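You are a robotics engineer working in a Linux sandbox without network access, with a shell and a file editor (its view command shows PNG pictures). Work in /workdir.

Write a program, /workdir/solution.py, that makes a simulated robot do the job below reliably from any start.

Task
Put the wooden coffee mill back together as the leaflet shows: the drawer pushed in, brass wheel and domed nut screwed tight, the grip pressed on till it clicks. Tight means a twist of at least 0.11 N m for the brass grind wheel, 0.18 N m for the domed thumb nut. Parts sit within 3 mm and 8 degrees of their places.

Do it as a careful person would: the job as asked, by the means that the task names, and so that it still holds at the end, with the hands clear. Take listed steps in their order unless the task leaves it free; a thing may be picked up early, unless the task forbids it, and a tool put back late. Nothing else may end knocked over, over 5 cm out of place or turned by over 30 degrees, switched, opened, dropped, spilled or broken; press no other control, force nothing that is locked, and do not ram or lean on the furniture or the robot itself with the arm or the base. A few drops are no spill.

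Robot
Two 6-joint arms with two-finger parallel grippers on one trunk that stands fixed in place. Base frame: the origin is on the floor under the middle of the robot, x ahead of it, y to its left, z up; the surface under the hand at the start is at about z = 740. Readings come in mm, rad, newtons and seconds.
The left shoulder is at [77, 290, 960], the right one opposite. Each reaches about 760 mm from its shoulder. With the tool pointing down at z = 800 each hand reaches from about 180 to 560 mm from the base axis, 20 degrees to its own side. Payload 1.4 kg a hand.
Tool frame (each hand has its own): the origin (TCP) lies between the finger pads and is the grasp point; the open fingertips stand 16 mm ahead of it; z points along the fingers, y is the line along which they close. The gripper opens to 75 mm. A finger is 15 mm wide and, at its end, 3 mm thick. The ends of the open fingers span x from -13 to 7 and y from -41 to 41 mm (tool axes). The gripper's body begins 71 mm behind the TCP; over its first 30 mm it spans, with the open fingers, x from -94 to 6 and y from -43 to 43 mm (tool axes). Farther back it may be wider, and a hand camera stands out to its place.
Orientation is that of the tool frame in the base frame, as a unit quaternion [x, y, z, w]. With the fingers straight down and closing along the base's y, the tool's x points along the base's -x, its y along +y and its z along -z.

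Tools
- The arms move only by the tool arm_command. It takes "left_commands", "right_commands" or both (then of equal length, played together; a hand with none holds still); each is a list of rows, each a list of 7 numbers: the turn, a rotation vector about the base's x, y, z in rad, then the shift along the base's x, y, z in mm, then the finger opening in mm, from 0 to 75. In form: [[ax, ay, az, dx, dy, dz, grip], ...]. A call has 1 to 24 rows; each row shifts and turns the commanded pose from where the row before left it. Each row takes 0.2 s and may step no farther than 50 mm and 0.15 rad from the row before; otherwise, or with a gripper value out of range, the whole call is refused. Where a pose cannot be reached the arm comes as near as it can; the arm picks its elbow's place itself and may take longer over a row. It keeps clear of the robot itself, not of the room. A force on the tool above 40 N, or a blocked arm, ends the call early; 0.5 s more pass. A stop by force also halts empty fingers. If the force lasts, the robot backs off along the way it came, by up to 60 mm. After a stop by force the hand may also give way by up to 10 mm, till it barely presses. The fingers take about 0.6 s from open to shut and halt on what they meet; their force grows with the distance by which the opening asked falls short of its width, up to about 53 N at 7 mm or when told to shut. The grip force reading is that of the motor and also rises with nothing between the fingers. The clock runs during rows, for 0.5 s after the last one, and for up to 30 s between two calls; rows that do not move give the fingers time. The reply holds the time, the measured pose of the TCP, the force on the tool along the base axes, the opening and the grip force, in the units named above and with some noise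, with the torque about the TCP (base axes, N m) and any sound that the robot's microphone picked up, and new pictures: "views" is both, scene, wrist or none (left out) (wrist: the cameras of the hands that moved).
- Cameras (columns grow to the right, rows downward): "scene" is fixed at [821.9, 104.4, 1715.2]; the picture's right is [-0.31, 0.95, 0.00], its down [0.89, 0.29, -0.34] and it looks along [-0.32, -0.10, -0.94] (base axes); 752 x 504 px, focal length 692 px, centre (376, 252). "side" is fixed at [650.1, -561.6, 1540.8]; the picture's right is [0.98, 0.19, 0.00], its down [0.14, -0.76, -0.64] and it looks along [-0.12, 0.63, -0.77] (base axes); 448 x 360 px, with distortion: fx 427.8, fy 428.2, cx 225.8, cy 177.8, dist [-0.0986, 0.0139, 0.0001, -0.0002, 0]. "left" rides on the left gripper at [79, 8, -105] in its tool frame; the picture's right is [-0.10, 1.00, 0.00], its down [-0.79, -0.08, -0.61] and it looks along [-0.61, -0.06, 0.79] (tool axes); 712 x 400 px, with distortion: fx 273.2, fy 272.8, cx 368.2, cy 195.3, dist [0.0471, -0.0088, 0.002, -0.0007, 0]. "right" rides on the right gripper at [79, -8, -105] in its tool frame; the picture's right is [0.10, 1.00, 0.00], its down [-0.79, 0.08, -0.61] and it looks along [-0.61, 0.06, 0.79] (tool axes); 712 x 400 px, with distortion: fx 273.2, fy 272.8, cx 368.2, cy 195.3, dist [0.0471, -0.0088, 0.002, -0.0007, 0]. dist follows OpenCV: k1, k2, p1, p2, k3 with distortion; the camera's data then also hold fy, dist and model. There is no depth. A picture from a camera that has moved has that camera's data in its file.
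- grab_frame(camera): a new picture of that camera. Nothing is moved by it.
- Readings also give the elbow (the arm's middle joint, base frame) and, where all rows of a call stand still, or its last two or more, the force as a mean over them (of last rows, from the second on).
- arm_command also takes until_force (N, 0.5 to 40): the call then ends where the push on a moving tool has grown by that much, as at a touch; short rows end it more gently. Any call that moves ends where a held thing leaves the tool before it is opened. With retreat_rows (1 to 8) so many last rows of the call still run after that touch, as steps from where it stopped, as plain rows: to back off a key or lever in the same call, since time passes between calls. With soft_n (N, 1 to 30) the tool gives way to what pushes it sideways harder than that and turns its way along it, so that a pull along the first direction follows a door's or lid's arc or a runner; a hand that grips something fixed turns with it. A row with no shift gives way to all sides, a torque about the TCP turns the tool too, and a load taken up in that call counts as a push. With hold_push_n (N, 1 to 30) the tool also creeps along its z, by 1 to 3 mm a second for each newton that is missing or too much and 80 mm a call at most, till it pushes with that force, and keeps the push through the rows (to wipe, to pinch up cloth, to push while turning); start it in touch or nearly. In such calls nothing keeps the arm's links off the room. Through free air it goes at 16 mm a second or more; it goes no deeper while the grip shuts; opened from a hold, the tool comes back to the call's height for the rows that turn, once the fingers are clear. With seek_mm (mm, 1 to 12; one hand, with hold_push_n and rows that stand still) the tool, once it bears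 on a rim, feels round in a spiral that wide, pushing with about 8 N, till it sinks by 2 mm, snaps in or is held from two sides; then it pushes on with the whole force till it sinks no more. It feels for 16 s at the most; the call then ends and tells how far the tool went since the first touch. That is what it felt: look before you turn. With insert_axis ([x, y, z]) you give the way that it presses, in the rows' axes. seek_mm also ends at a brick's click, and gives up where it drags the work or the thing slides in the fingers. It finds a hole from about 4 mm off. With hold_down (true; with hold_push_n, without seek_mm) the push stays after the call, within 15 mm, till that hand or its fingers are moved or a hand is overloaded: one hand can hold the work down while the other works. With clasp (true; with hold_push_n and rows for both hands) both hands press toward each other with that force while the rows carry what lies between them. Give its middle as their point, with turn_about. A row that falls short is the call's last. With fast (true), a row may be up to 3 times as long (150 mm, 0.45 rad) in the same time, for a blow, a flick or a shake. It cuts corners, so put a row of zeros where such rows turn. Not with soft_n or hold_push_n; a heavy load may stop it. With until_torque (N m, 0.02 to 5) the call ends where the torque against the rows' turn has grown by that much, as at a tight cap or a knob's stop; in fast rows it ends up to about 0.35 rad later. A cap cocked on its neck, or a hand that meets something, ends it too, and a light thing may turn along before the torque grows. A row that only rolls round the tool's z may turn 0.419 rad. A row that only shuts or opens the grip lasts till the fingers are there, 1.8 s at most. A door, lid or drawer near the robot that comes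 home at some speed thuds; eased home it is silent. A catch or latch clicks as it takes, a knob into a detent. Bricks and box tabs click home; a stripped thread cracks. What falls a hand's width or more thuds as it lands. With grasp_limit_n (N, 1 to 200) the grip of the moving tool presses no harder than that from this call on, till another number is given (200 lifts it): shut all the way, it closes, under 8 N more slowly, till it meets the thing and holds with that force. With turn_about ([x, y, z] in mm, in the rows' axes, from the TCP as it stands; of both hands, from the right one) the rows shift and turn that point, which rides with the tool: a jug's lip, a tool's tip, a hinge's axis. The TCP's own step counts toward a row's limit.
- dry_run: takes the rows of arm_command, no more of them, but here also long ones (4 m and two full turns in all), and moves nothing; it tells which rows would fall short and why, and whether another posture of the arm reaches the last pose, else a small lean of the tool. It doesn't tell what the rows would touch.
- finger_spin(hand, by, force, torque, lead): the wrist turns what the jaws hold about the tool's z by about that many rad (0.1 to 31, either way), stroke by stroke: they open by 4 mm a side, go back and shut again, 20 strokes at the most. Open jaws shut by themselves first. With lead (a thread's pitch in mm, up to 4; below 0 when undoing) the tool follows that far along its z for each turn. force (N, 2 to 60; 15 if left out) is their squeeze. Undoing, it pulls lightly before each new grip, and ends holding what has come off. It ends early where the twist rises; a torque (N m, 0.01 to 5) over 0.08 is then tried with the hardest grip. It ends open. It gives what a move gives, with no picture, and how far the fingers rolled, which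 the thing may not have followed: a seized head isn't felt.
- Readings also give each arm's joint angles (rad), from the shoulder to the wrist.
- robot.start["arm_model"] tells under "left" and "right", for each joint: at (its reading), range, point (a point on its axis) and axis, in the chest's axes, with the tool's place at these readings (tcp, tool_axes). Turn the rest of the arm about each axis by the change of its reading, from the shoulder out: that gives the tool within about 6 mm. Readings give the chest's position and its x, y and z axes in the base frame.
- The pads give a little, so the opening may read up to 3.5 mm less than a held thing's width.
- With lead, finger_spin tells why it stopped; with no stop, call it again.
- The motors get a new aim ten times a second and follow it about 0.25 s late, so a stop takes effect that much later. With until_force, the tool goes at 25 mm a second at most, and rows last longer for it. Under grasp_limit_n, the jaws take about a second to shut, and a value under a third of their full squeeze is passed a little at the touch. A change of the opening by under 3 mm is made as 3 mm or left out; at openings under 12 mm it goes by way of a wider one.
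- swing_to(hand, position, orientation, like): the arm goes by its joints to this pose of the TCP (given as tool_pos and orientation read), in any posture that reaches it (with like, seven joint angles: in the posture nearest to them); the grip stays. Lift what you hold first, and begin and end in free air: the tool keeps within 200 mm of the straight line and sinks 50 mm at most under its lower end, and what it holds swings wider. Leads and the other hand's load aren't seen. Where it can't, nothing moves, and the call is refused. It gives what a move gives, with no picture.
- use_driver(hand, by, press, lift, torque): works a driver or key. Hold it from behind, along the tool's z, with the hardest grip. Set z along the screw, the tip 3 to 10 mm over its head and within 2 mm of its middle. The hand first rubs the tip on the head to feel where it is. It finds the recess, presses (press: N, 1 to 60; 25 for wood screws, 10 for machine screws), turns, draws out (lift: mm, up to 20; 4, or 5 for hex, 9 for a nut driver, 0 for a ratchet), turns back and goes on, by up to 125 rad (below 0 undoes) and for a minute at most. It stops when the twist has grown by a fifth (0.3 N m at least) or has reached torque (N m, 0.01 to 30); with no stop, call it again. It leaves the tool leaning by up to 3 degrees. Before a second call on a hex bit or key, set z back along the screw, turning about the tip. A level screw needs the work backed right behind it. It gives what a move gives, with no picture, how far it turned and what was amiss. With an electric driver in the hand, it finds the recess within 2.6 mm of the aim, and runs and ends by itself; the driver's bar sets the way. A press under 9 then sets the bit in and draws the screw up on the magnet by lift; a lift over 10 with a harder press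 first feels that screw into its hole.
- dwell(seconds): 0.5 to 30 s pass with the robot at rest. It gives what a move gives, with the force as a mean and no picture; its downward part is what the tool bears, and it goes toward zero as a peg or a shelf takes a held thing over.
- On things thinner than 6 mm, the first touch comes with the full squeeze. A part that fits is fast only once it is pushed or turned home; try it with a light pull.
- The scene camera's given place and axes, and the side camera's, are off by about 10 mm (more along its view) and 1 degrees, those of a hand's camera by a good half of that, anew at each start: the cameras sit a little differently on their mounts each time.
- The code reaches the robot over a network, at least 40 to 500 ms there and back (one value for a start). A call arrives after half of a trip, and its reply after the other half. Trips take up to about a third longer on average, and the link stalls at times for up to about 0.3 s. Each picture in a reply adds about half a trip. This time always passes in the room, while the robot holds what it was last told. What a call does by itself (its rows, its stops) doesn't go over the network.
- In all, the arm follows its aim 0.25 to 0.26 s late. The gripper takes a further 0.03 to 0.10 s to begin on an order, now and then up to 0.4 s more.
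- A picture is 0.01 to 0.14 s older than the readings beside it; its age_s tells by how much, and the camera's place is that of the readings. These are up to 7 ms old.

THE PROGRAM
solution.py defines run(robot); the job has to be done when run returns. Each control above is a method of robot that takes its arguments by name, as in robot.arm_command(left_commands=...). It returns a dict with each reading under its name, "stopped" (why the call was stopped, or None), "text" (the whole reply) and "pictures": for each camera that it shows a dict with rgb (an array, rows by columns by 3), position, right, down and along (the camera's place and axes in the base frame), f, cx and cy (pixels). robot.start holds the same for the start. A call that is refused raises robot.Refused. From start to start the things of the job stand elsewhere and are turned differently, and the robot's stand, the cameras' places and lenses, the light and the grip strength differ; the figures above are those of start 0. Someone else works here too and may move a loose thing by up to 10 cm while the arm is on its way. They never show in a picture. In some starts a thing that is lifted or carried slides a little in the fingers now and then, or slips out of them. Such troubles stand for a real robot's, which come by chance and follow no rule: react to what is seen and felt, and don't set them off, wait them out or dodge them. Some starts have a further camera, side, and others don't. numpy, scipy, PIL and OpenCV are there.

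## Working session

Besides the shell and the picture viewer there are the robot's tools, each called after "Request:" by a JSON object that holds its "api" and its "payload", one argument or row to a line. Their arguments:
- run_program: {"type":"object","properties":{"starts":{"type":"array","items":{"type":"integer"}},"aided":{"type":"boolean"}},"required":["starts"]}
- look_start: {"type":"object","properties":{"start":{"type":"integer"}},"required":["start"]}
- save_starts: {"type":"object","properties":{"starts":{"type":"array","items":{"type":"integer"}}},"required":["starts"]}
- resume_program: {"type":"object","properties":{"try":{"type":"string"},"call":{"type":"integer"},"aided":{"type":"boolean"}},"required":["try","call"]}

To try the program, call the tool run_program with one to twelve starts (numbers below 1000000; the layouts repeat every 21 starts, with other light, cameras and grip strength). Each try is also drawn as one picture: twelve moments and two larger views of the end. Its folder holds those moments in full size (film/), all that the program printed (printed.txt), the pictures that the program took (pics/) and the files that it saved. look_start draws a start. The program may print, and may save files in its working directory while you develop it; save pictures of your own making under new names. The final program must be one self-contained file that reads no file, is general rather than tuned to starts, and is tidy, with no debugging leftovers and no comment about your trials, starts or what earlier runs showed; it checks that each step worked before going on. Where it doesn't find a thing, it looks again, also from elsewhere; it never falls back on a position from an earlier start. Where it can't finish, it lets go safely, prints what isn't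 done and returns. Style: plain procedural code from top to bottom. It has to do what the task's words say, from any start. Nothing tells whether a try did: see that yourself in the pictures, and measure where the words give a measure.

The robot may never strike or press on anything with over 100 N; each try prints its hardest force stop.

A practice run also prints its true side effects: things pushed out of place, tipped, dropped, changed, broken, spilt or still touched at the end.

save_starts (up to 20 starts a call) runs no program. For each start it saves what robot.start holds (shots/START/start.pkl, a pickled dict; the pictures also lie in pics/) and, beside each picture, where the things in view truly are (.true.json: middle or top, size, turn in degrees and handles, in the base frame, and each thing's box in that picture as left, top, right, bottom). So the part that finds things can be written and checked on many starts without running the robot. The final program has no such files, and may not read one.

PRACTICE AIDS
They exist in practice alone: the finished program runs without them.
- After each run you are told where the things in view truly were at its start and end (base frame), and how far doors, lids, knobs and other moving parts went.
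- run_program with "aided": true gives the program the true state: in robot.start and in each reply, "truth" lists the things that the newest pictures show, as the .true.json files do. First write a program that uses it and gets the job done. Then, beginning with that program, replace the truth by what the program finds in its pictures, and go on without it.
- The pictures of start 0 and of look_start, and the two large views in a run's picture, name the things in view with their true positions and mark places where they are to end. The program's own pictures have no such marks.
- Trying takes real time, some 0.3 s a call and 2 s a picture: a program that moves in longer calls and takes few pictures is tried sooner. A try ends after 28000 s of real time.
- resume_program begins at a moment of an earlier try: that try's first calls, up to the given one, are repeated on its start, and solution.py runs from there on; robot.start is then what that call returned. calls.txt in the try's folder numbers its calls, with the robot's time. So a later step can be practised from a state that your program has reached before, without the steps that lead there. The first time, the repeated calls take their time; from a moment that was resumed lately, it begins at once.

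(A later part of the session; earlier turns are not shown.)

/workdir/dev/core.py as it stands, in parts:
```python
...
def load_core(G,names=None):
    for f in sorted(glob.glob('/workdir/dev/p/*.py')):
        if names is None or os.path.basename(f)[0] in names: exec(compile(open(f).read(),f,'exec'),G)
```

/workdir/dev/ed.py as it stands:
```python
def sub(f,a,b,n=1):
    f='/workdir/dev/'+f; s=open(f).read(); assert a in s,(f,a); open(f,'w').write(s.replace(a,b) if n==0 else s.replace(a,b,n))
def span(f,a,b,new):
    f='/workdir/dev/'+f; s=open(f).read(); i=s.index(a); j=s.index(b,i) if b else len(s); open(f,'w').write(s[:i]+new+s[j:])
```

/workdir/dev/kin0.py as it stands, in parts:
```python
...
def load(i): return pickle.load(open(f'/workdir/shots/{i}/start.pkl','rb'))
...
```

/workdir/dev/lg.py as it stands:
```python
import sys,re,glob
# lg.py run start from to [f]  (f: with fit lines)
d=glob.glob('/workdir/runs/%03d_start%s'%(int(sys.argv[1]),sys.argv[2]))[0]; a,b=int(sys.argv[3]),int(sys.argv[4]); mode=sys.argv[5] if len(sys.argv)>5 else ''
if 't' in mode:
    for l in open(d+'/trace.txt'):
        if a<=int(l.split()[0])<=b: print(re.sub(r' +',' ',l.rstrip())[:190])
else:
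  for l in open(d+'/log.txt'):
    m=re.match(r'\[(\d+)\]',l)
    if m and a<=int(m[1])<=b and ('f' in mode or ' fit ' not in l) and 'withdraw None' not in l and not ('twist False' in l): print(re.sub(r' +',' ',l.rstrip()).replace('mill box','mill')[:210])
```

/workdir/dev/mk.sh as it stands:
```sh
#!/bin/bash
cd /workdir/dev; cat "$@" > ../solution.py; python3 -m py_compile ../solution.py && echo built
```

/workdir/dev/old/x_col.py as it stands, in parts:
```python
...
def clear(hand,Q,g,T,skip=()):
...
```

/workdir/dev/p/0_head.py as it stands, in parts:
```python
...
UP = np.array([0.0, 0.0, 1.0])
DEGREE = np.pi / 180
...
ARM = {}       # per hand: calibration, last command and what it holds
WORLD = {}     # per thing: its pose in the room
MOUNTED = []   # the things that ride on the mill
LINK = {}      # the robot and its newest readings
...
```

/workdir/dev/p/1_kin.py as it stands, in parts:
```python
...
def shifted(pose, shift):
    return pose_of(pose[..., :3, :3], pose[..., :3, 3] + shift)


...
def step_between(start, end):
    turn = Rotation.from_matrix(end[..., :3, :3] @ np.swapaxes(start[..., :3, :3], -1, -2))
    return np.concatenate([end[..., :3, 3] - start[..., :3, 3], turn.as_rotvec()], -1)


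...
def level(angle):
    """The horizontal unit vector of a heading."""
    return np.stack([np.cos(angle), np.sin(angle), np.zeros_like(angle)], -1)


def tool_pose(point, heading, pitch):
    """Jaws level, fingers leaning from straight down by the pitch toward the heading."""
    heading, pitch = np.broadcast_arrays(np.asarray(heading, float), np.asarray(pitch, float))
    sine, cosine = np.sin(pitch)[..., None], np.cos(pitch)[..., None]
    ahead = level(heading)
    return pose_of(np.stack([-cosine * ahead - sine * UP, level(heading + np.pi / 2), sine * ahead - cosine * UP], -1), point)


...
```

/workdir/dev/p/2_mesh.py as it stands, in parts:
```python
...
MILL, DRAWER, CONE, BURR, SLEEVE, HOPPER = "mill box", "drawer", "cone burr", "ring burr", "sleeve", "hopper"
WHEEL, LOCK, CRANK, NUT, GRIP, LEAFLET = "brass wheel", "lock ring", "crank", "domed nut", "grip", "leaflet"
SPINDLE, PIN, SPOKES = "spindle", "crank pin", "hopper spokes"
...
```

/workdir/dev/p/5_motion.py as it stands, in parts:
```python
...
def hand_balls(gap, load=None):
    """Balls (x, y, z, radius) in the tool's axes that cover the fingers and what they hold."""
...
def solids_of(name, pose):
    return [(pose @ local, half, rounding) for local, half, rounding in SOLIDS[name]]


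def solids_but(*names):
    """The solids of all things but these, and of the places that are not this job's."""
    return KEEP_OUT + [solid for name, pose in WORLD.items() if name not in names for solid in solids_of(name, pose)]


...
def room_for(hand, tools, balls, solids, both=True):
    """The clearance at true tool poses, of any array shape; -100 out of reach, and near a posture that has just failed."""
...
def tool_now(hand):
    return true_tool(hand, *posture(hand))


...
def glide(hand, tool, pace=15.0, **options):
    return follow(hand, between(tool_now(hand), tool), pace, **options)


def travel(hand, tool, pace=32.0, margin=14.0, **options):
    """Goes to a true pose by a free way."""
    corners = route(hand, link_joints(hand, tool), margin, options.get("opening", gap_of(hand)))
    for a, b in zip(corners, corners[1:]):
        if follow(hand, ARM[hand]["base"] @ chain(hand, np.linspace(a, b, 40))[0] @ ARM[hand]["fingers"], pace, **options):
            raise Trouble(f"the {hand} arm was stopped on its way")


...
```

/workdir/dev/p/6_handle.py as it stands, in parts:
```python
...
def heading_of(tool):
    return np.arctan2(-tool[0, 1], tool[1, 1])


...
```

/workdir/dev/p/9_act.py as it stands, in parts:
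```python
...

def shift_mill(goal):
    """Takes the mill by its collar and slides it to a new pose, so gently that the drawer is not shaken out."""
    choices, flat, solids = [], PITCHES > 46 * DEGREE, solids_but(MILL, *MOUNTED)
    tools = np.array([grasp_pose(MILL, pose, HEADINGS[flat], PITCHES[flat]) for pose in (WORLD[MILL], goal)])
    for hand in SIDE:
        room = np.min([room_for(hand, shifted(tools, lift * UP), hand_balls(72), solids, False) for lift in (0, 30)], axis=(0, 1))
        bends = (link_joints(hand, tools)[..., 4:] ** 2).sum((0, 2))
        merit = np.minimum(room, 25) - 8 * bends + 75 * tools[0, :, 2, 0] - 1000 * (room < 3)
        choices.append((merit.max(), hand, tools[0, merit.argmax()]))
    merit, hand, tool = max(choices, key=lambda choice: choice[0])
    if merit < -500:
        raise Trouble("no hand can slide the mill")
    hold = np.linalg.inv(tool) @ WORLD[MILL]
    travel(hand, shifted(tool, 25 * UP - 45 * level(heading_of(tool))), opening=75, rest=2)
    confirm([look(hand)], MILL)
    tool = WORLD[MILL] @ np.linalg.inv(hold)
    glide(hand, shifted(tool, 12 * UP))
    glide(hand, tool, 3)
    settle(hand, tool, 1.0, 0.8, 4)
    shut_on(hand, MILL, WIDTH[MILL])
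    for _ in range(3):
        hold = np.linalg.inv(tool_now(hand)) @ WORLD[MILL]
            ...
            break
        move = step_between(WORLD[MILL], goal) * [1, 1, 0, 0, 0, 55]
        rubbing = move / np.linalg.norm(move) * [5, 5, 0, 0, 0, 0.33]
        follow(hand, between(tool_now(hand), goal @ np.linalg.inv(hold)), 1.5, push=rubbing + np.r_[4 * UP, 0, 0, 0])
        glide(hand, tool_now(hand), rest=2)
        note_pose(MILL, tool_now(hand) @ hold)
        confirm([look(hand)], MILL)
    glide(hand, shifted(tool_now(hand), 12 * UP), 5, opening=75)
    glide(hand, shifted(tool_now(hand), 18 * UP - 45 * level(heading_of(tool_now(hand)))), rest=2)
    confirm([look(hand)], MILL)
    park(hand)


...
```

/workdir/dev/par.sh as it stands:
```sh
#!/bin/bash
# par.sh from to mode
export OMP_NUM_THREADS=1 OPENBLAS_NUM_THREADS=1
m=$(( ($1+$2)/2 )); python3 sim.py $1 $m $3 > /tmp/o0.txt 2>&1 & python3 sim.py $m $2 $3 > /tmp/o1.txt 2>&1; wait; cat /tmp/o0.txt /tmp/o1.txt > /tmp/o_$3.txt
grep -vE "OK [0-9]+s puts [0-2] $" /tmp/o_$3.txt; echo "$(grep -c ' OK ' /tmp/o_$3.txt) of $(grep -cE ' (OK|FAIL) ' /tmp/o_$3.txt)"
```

```bash
cd /workdir/dev; python3 lg.py 77 123 92 104 t; echo; python3 lg.py 78 124 108 119 t; sed -n 195,300p p/9_act.py
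```

```text
92 follow shift_mill r 18 t 227.1 [489.4 16. 841.4] hd 21 p 49 lag [-23.4 -13.9 -38.3] 8.9 F [-1.7 -1.8 -4.3] gap 56.3 44.7
93 follow glide r 8 t 229.3 [488.4 16.2 840.7] hd 21 p 49 lag [-0.8 0. -0.7] 0.2 F [-0.2 0.5 0. ] gap 56.3 44.9
95 follow shift_mill r 18 t 234.1 [486.6 17.6 841.1] hd 16 p 48 lag [-25.3 -19.3 -36.1] 12.3 F [-4.4 -3.2 0.2] gap 56.4 45.2
96 follow shift_mill r 17 t 238.1 [486.5 21.2 841.6] hd 11 p 48 lag [-24.5 -17.4 -35. ] 9.6 F [-2.8 -1.3 -3.7] gap 56.4 44.9
97 follow glide r 8 t 240.3 [486.2 20. 840.2] hd 10 p 48 lag [-0.4 -1. -1.4] 0.3 F [-1.4 -1.9 -1.2] gap 56.3 44.8
99 follow glide r 8 t 243.2 [485.4 19.9 850.2] hd 11 p 47 lag [-1.7 -1.2 -5.3] 0.8 F [-0.1 0. -0.5] gap 75.0 0.1
100 follow glide r 8 t 245.5 [444.3 10.3 869.7] hd 10 p 48 lag [4.3 0.3 1.5] 0.8 F [1.4 0.8 0.7] gap 75.0 0.0
102 follow travel r 19 t 250.4 [ 389.9 -398.8 1020.5] hd 0 p 20 lag [-0.1 0.8 -2.3] 0.3 F [-1.4 0.9 -0.6] gap 75.0 0.1
103 follow travel r 14 t 254.0 [ 670.5 -242.6 890.3] hd 8 p 42 lag [ -49.6 -117.3 79.7] 11.2 F [-0.1 -0.3 0.2] gap 43.0 0.1
104 follow travel r 13 t 257.3 [ 719.2 -124.6 813.1] hd 11 p 52 lag [-0.3 -1.3 2.4] 0.1 F [-0.6 -1.2 0.1] gap 43.0 0.0

108 follow shift_mill r 15 t 272.0 [462.2 -0.8 840.8] hd 62 p 50 lag [-17.1 -5.6 -25.7] 23.0 F [ 0.2 -1.6 0. ] gap 56.3 45.5
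109 follow shift_mill r 14 t 275.5 [460.4 2.2 841.6] hd 43 p 50 lag [-17.3 -5. -26.1] 5.6 F [-0.2 0.2 -4.7] gap 56.3 45.9
110 follow glide r 7 t 277.6 [459.8 2.3 840.6] hd 43 p 50 lag [-0.6 0.1 -1. ] 0.3 F [-1.7 -0.8 1.6] gap 56.3 45.9
112 follow shift_mill r 19 t 282.9 [455.7 2.2 841.4] hd 31 p 50 lag [-15.6 -2.9 -20.1] 5.2 F [ 0.3 0. -3.8] gap 56.3 45.5
113 follow glide r 7 t 285.1 [455.2 2.3 840.9] hd 31 p 49 lag [-0.4 0.1 -0.5] 0.1 F [ 0.2 -0.2 -0.1] gap 56.3 46.1
115 follow glide r 8 t 288.5 [454.9 1.5 852.9] hd 31 p 49 lag [-1.7 -1.7 -3.3] 0.6 F [0.2 0.2 1. ] gap 74.9 0.1
116 follow glide r 8 t 290.9 [418. -20. 873.4] hd 31 p 50 lag [3.7 2.5 2.9] 0.9 F [ 2.4 -0.2 0.3] gap 74.9 0.0
118 follow travel r 18 t 296.1 [ 390.8 -398.3 1021.7] hd -0 p 20 lag [ 0.6 1.1 -1.2] 0.4 F [ 0.2 -0.3 -0.1] gap 74.9 0.1
119 follow travel r 18 t 300.7 [ 616.7 -211.5 816.4] hd -26 p 35 lag [ 0.2 -0.2 3.8] 0.5 F [-0.3 0.5 0.5] gap 43.0 0.1
def insert_drawer():
    """Takes the drawer with the right hand, rests its back on the mill's foot and slides it half way in."""
    pitches = PITCHES[:, 0]
    tools = np.array([grasp_pose(DRAWER, drawer_pose(WORLD[MILL], out, lift), 0, pitches) for out, lift in DRAWER_WAY])
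    room = room_for("right", tools, hand_balls(WIDTH[DRAWER] + 12), solids_but(DRAWER), False).min(0)
    ease = np.minimum(ease_of("right", DRAWER, WORLD[DRAWER])[:, 0], 100 + 3 * np.minimum(room, 12) - 1000 * (room < 0))
    if ease.max() < 0:
        raise Trouble("there is no room to put the drawer in")
    take("right", DRAWER, grasp_pose(DRAWER, WORLD[DRAWER], 0, pitches[ease.argmax()]), WIDTH[DRAWER])
    travel("right", tool_for("right", drawer_pose(WORLD[MILL], 98, 35)), 20)
    # The wrist yields so that a push swings the drawer's back outward: it finds the slot best from the near side.
    for aside in (-1, -2.5, -4, 0.5):
        glide("right", tool_for("right", drawer_pose(WORLD[MILL], 98, 12)), 6, rest=2)
        if not inspect_drawer():
            raise Trouble("the drawer and its slot are not seen")
        slot = WORLD[MILL] @ upright([aside, 0, 0])
        settle("right", tool_for("right", drawer_pose(slot, 91, 6)), 1.5, 2.0, 2)
        settle("right", tool_for("right", drawer_pose(slot, 89, 2)), 0.8, 1.2, 4)
        for out in (78, 62, 46):
            glide("right", tool_for("right", drawer_pose(slot if out > 70 else WORLD[MILL], out, 2)), 4)
            if drawn_out() > out + 7:
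                break
        if inspect_drawer() and drawn_out() < 54:
            let_go("right", 32 * UP)
            MOUNTED.append(DRAWER)
            return
        glide("right", tool_for("right", drawer_pose(WORLD[MILL], 96, 3)), 6)
    raise Trouble("the drawer does not go into its slot")


def measure_drawer(view, farthest):
    """Finds in a picture how far the drawer stands out of the mill."""
    confirm([view], MILL)
    drawer, _ = best_place([view], DRAWER, [drawer_pose(WORLD[MILL], 0)], np.arange(0, farthest, 0.5)[:, None] * -WORLD[MILL][:3, 1])
    level_spread = np.r_[2.5, 2.5, 0.1, 1e-3, 1e-3, 0.02]
    poses = fit([view], {MILL: WORLD[MILL], DRAWER: drawer}, {MILL: level_spread, DRAWER: level_spread}, (4, 3, 2, 1.5, 1.2, 1))[0]
    WORLD[DRAWER] = drawer_pose(WORLD[MILL], (np.linalg.inv(poses[DRAWER]) @ drawer_pose(poses[MILL], 0))[1, 3])


def push_drawer_home():
    """Pushes the knob with the back of a finger till the drawer is flush."""
    for beyond in (8, 13, 18):
        room, tool = knob_push(WORLD[MILL], solids_but(DRAWER))
        if room < -3:
            raise Trouble("there is no room to push the drawer home")
        outward = -WORLD[MILL][:3, 1]
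        start = shifted(tool, (drawn_out() + 9) * outward)
        travel("right", shifted(start, 30 * UP), opening=0, grasp_limit_n=10)
        glide("right", start, 6)
        settle("right", start, 1.5, 2.0, 3)
        glide("right", shifted(tool, -beyond * outward), 4)
        glide("right", shifted(tool, 14 * outward), 6)
        glide("right", shifted(tool, 14 * outward + 30 * UP), 10, rest=2)
        measure_drawer(look("right"), 55)
        if drawn_out() < FLUSH:
            return
    raise Trouble("the drawer does not go home")


# ---------------------------------------------------------------- setting parts on

def both_views(hand):
    """Pictures of both hand cameras, in the frame of this hand."""
    return [look(hand), {**look(OTHER[hand]), "slack": 3 * POSE_SLACK}]


def likeliest(views, name, starts, spread):
    """Fits a thing from where it should be and from further starts, and takes the pose that the pictures bear out best."""
    known, choices = WORLD[name], []
    for start in [known, *starts]:
        poses, quality, _ = fit(views, {name: start}, {name: spread}, (3, 2, 1.5, 1.2))
        choices.append((quality[name][0] - 0.012 * np.linalg.norm(step_between(known, poses[name])[:3]), poses[name]))
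    WORLD[name] = max(choices, key=lambda choice: choice[0])[1]


def likely_holds(views, name):
    """Poses of a held part that the pictures suggest. The jaws keep it near their middle, but it may have slid along them."""
    ahead = upright(np.zeros(3), heading_of(views[0]["tool"]))
    ways = WORLD[name] @ upright(np.zeros(3), np.arange(-6, 7, 3) * DEGREE if name == CRANK else np.zeros(1))
    cells = [apply(ahead, grid(1, 1, np.arange(-9, 5, 1.5)) + [along, aside, 0])
             for along in range(-9, 10, 3) for aside in (-1.5, 1.5)]
    return [pose for pose, _ in sorted((best_place(views, name, ways, cell) for cell in cells), key=lambda start: -start[1])[:9]]


def aligned_on_mill(views):
    """Finds the mill in the pictures of both hands; returns their views, held fast where they agree on it."""
    starts, fits = (WORLD[MILL], best_place(views[:1], MILL, [WORLD[MILL]], grid(6, 1.5))[0]), []
    for start in starts:
        poses, quality, cameras = fit(views, {MILL: start}, {MILL: NEARBY}, REACHES[:3] + REACHES)
        fits.append((quality[MILL][0], poses[MILL], cameras))
    share, pose, cameras = max(fits, key=lambda result: result[0])
    if share < LEAST_SHARE:
        raise Trouble("the mill is not where it was")
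    note_pose(MILL, pose)
    return [placed_view({**view, "slack": POSE_SLACK / 10}, camera) for view, camera in zip(views, cameras)]


def inspect_hold(hand):
    """Finds, with both hand cameras, how the held part sits in the fingers and where its seat is."""
    name = ARM[hand]["load"][0]
    views, axle = aligned_on_mill(both_views(hand)), axle_for(name)
    likeliest(views, name, likely_holds(views, name), IN_HAND)
    if not refit(views, {name: IN_HAND}, (2, 1.5, 1.2), FAIR_SHARE):
        raise Trouble(f"the {name} is not seen in the fingers")
    ARM[hand]["load"] = name, np.linalg.inv(tool_now(hand)) @ WORLD[name]
    if height_of(name) > tip_for(name):
```

```bash
cd /workdir/dev; cp -r p p_bak84; cat > /tmp/ed1.py <<'EOF'
import sys; sys.path.insert(0,'/workdir/dev')
from ed import *
sub('p/9_act.py','''def shift_mill(goal):''','''def backed_off(hand, tool):
    """A pose a finger's length back from one at the mill, or less where the arm would come near something."""
    tools = shifted(tool, np.arange(-45, 0, 10)[:, None] * level(heading_of(tool)))
    return tools[np.minimum(room_for(hand, tools, hand_balls(75), solids_but(MILL, *MOUNTED), False), 10).argmax()]


def shift_mill(goal):''')
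sub('p/9_act.py','''travel(hand, shifted(tool, 25 * UP - 45 * level(heading_of(tool))), opening=75, rest=2)''','''travel(hand, backed_off(hand, shifted(tool, 25 * UP)), opening=75, rest=2)''')
sub('p/9_act.py','''glide(hand, shifted(tool_now(hand), 18 * UP - 45 * level(heading_of(tool_now(hand)))), rest=2)''','''glide(hand, backed_off(hand, shifted(tool_now(hand), 18 * UP)), rest=2)''')
EOF
python3 /tmp/ed1.py; grep -n "def shifted" -A8 p/*.py; grep -n "def level" -A4 p/*.py; cat > t97.py <<'EOF'
from lay import *; load_core(globals())
for d,hand,p,hd,pt in (('077_start112','left',[458.1,.5,868.2],-24,49),('078_start124','right',[454.9,1.5,870.9],31,49),('077_start123','right',[485.4,19.9,868.2],11,47)):
    c=pickle.load(open('/workdir/runs/'+d+'/ck_cal.pkl','rb')); ARM.clear(); ARM.update(c['ARM']); LINK['reading']=c['reading']; WORLD.clear(); WORLD.update(c['WORLD']); MOUNTED[:]=[SPINDLE]
    t=tool_pose(np.array(p),hd*DEGREE,pt*DEGREE); b=backed_off(hand,t)
    sys.stdout.write('%s %s %s\n'%(d,step_between(t,b)[:3].round(1),room_for(hand,b,hand_balls(75),solids_of(LEAFLET,WORLD[LEAFLET]),False)))
EOF
python3 t97.py; sed -n 300,520p p/9_act.py
```

```text
p/1_kin.py:23:def shifted(pose, shift):
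p/1_kin.py-24-    return pose_of(pose[..., :3, :3], pose[..., :3, 3] + shift)
p/1_kin.py-25-
p/1_kin.py-26-
p/1_kin.py-27-def nudged(pose, step):
p/1_kin.py-28-    """The pose shifted by step[:3] and turned about its own origin by step[3:], both in room axes."""
p/1_kin.py-29-    return pose_of(spin(step[..., 3:]) @ pose[..., :3, :3], pose[..., :3, 3] + step[..., :3])
p/1_kin.py-30-
p/1_kin.py-31-
p/1_kin.py:54:def level(angle):
p/1_kin.py-55-    """The horizontal unit vector of a heading."""
p/1_kin.py-56-    return np.stack([np.cos(angle), np.sin(angle), np.zeros_like(angle)], -1)
p/1_kin.py-57-
p/1_kin.py-58-
--
p/8_survey.py:86:def level_on_mill(views):
p/8_survey.py-87-    """Finds the mill in the hands' pictures and sets the room's frame level with its foot; returns the views in that frame."""
p/8_survey.py-88-    turned = WORLD[MILL] @ upright(np.zeros(3), np.arange(-1, 2) * 3 * DEGREE)
p/8_survey.py-89-    mill, _ = best_place(views[::4], MILL, turned, grid(54, 3, np.arange(-12, 13, 4)))
p/8_survey.py-90-    mill = fit(views[::2], {MILL: mill}, {MILL: np.r_[5, 5, 5, np.full(3, 2 * DEGREE)]}, (8, 6, 4, 3, 2, 2))[0][MILL]
077_start112 [-4.6  2.   0. ] 15.8426513671875
078_start124 [-12.9  -7.7   0. ] 14.93426513671875
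077_start123 [-24.5  -4.8   0. ] 13.21966552734375
    name = ARM[hand]["load"][0]
    views, axle = aligned_on_mill(both_views(hand)), axle_for(name)
    likeliest(views, name, likely_holds(views, name), IN_HAND)
    if not refit(views, {name: IN_HAND}, (2, 1.5, 1.2), FAIR_SHARE):
        raise Trouble(f"the {name} is not seen in the fingers")
    ARM[hand]["load"] = name, np.linalg.inv(tool_now(hand)) @ WORLD[name]
    if height_of(name) > tip_for(name):
        likeliest(views, axle, shifted(WORLD[axle], grid(2.4, 1.2)[::2]), NEARBY * [1, 1, 0.3, 1, 1, 1])


def feel_in(hand, name, turn, radius):
    """Moves a part that has caught on an edge round in a circle, with a light push."""
    tool, share = tool_for(hand, seat_pose(name, height_of(name) - 8, turn)), np.linspace(0, 1, 40)
    widths = radius * np.minimum(1, 5 * np.minimum(share, 1 - share))
    follow(hand, shifted(tool, widths[:, None] * level(3 * np.pi * share)), 2.5)


def lower(hand, name, turn):
    """Lets the held part down over the spindle or the pin, as far as it goes; returns whether it is set on."""
    tip, floor = tip_for(name), SET_ON[name]
    heights = np.r_[tip + 1.5, np.arange(tip - 6, floor, -10), floor - 2]
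    for height in heights[heights < height_of(name)]:
        glide(hand, tool_for(hand, seat_pose(name, height, turn)), 4)
        for radius in (2.5, 4, 5.5):
            if height_of(name) > height + 4.5:
                feel_in(hand, name, turn, radius)
        if height_of(name) > height + 4.5 or off_axis(name) > 4.5:
            return False
    return height_of(name) < floor + 3


def lift_off(hand, name, over):
    """Lifts the held part straight up, till it is over the tip of the spindle or the pin."""
    glide(hand, shifted(tool_now(hand), max(tip_for(name) + over - height_of(name), 1) * UP), 6)


def set_on(hand, name, turn):
    """Carries the held part to the mill and sets it on, with the other hand's camera watching."""
    tip = tip_for(name)
    travel(hand, tool_for(hand, seat_pose(name, tip + 28, turn)), 20)
    glide(hand, tool_for(hand, seat_pose(name, tip + 13, turn)), 6)
    watch(OTHER[hand], seat_pose(name, tip - 15)[:3, 3], tip - 15 - HOME[name], heading_of(tool_now(hand)))
    for _ in range(5):
        inspect_hold(hand)
        if off_axis(name) > 7:
            lift_off(hand, name, 8)
        if height_of(name) > tip + 1:
            settle(hand, tool_for(hand, seat_pose(name, tip + 7, turn)), 1.0, 2.0, 3)
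        if lower(hand, name, turn):
            return
        glide(hand, shifted(tool_now(hand), 9 * UP), 4)
    raise Trouble(f"the {name} does not go on")


def rise_from(hand, name):
    """Lets go of a part on the mill, lifts the fingers over the spindle and looks how the part sits."""
    let_go(hand, max(WORLD[MILL][2, 3] + 205 - apply(tool_now(hand), CORNER)[2], 28) * UP)
    find_seated(both_views(hand), name)


def find_seated(views, name, least=LEAST_SHARE):
    """Finds how high a part sits on the spindle or the pin, and how it is turned."""
    refit(views, {MILL: NEARBY})
    pose = seat_pose(name, HOME[name], turn_of(name))
    if name == CRANK:
        pose = best_turn(views, CRANK, pose if NUT in MOUNTED else pose @ CRANK_DROOP)
    highest = max(height_of(name), SET_ON[name]) + 4
    WORLD[name] = best_place(views, name, [pose], np.arange(-2, highest - HOME[name])[:, None] * UP)[0]
    if not refit(views, {MILL: NEARBY, name: np.r_[0.7, 0.7, 2, DEGREE, DEGREE, 3 * DEGREE]}, (4, 3, 2, 1.5, 1.2), least):
        forget(name)
        raise Trouble(f"the {name} is not seen on the mill")
    note_seen(views, name, WORLD[name])


def leave_on(hand, name, turn):
    """Lets go of a part that is set on; takes it again if it has caught on an edge or, not being round, points the wrong way."""
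    MOUNTED.append(name)
    for tries_left in (2, 1, 0):
        tool = tool_now(hand)
        rise_from(hand, name)
        miss, caught = wrapped(turn - turn_of(name)) * (name not in ROUND), height_of(name) > SET_ON[name] + CAUGHT
        if not tries_left or not caught and abs(miss) < 2.2 * DEGREE:
            return
        glide(hand, shifted(tool, 6 * UP), 10)
        glide(hand, tool, 3)
        settle(hand, tool, 2.0, 2.0, 3)
        shut_on(hand, name, WIDTH[name])
        ARM[hand]["load"] = name, np.linalg.inv(tool_now(hand)) @ WORLD[name]
        tool = swung(tool_now(hand), WORLD[SPINDLE][:3, 3], miss)
        glide(hand, tool, 3)
        settle(hand, tool, 2.0, 3.0, 2)
        if caught:
            lower(hand, name, turn_of(name))


def look_at_seat(name):
    """Looks from two sides whether a part is on the mill, and how it sits there."""
    for hand in SIDE:
        watch(hand, seat_pose(name, HOME[name] + 25)[:3, 3], 25, 45 * DEGREE * SIDE[hand])
    WORLD.setdefault(name, seat_pose(name, tip_for(name)))
    if name not in MOUNTED:
        MOUNTED.append(name)
    find_seated(both_views("right"), name, 0.5)
    for hand in SIDE:
        park(hand)


# ---------------------------------------------------------------- screwing and pressing

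def stroke(name, headings, pitch):
    """Tool poses round a part on the spindle, from one heading in the room to another."""
    return grasp_pose(name, seat_pose(name, height_of(name) + 1), np.linspace(*headings, 30) - yaw_of(WORLD[MILL]), pitch)


def widest_stroke(name):
    """The hand that best turns a part on the spindle, its pitch and the two headings between which it does."""
    seat, choices = seat_pose(name, HOME[name] + 1), []
    for hand in SIDE:
        cramped = range_left(hand, link_joints(hand, grasp_pose(name, seat, HEADINGS, PITCHES))) < 0.15
        easy = ease_of(hand, name, seat, (0, 12, 45)) - 1000 * cramped
        for steps in range(8, 22):
            span = np.min([np.roll(easy, step, axis=1) for step in range(steps + 1)], axis=0) - 100 * abs(PITCHES - 0.6) + 4 * steps
            row, column = np.unravel_index(span.argmax(), span.shape)
            first = wrapped(HEADINGS[row, column] + yaw_of(WORLD[MILL]))
            choices.append((span.max(), hand, PITCHES[row, column], first, first - steps * HEADINGS[0, 1]))
    if max(choices)[0] < 0:
        raise Trouble(f"no hand has room to turn the {name}")
    return max(choices)[1:]


def twist(hand, name):
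    """Turns the gripped part slowly with the hardest grip; returns whether its twist stopped the hand."""
    shut_on(hand, name, WIDTH[name])
    aims = [swung(ARM[hand]["aim"], WORLD[SPINDLE][:3, 3], -step * DEGREE) for step in range(1, 21)]
    return "torque" in str(send(hand, aims, until_torque=TWIST[name]))


def start_thread(hand):
    """Gives the held part its first turn on the thread, with a light push."""
    park(OTHER[hand])
    turning = np.array([swung(tool_now(hand), WORLD[SPINDLE][:3, 3], angle) for angle in np.linspace(0, -65 * DEGREE, 20)])
    follow(hand, turning, push=np.r_[-2 * UP, 0, 0, 0])
    ARM[hand]["load"] = None


def screw_down(name):
    """Runs a part down its thread with a grip that slips, and tightens it till it has stopped the hand twice in a row."""
    hand, pitch, first, last = widest_stroke(name)
    park(OTHER[hand])
    travel(hand, shifted(stroke(name, (first, last), pitch)[15], 42 * UP), opening=WIDTH[name] + 12, rest=2)
    find_seated([look(hand)], name)
    glide(hand, stroke(name, (first, last), pitch)[15], 8)
    stops = 0
    for _ in range(60):
        follow(hand, stroke(name, (heading_of(tool_now(hand)), first), pitch), opening=WIDTH[name] + 12)
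        near = height_of(name) < HOME[name] + 1.5
        # Fingers that slide far round a tight part climb off it.
        end = max(first - (20 if stops else 40) * DEGREE, last + 22 * DEGREE) if near else last
        follow(hand, stroke(name, (first, end), pitch), opening=0, grasp_limit_n=9)
        if gap_of(hand) < WIDTH[name] - 6:
            raise Trouble(f"the fingers have slid off the {name}")
        stops = stops + 1 if near and twist(hand, name) else 0
        if stops == 2:
            break
        WORLD[name] = seat_pose(name, max(height_of(name) - THREAD_PITCH[name] * (first - end) / (2 * np.pi), HOME[name]))
    rise_from(hand, name)
    if stops < 2:
        raise Trouble(f"the {name} does not get tight")
    if name == NUT:
        find_seated(both_views(hand) + [look("scene")], CRANK, 0)


def press_grip():
    """Presses on the grip with shut fingers, harder and harder, till it clicks."""
    top = WORLD[GRIP][:3, 3] * [1, 1, 0] + (WORLD[MILL][2, 3] + HOME[GRIP] + GRIP_HEIGHT + 2) * UP
    tools, choices = tool_pose(top, HEADINGS, PITCHES - 15 * DEGREE) @ upright(-CORNER), []
    for hand in SIDE:
        links, pressing = link_joints(hand, tools), aims_for(hand, tools, np.r_[-30 * UP, 0, 0, 0])
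        room = room_for(hand, tools, hand_balls(0), solids_but(GRIP), False)
        left = np.minimum(range_left(hand, links), np.minimum(pressing - JOINT_LOW, JOINT_HIGH - pressing).min(-1))
        merit = np.minimum(room, 15) + 100 * np.minimum(left, 0.25) - 40 * PITCHES - 30 * links[..., 4] ** 2 - 1000 * (room < 3)
        choices.append((merit.max(), hand, tools[np.unravel_index(merit.argmax(), merit.shape)]))
    _, hand, tool = max(choices, key=lambda choice: choice[0])
    park(OTHER[hand])
    travel(hand, shifted(tool, 25 * UP), opening=0, grasp_limit_n=10)
    glide(hand, shifted(tool, 5 * UP), 5)
    settle(hand, shifted(tool, 4 * UP), 0.8, 1.5, 3)
    glide(hand, tool, 3)
    LINK["heard"] = ""
    for force in (4, 9, 13, 16, 18, 20, 22, 24, 0):
        if not (force and clicked()):
            aims = np.linspace(unchain(hand, ARM[hand]["aim"]), aims_for(hand, tool, np.r_[-force * UP, 0, 0, 0]), 12)
            send(hand, paced(hand, aims, 6 if force else 15), rest=2)
    glide(hand, shifted(tool, 25 * UP), rest=2)
    if not clicked():
        raise Trouble("the grip does not click")
    find_seated(both_views(hand), GRIP)


def clicked():
    return "snap" in LINK["heard"] or "click" in LINK["heard"]
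```

```bash
cd /workdir/dev; ./par.sh 0 42 x; awk 'length>135' p/*.py; ./mk.sh p/*.py; python3 unused.py
```

```text
42 of 42
built
unused ['run']
early [('placed_view', 480, 485), ('eye_of', 482, 504), ('arm_balls', 495, 754), ('posture', 477, 862), ('tool_now', 799, 868), ('gap_of', 477, 872), ('forget', 906, 1061), ('move_aside', 1828, 1849), ('find_seated', 2075, 2078), ('clicked', 2208, 2217)]
long 0 135 2325
```

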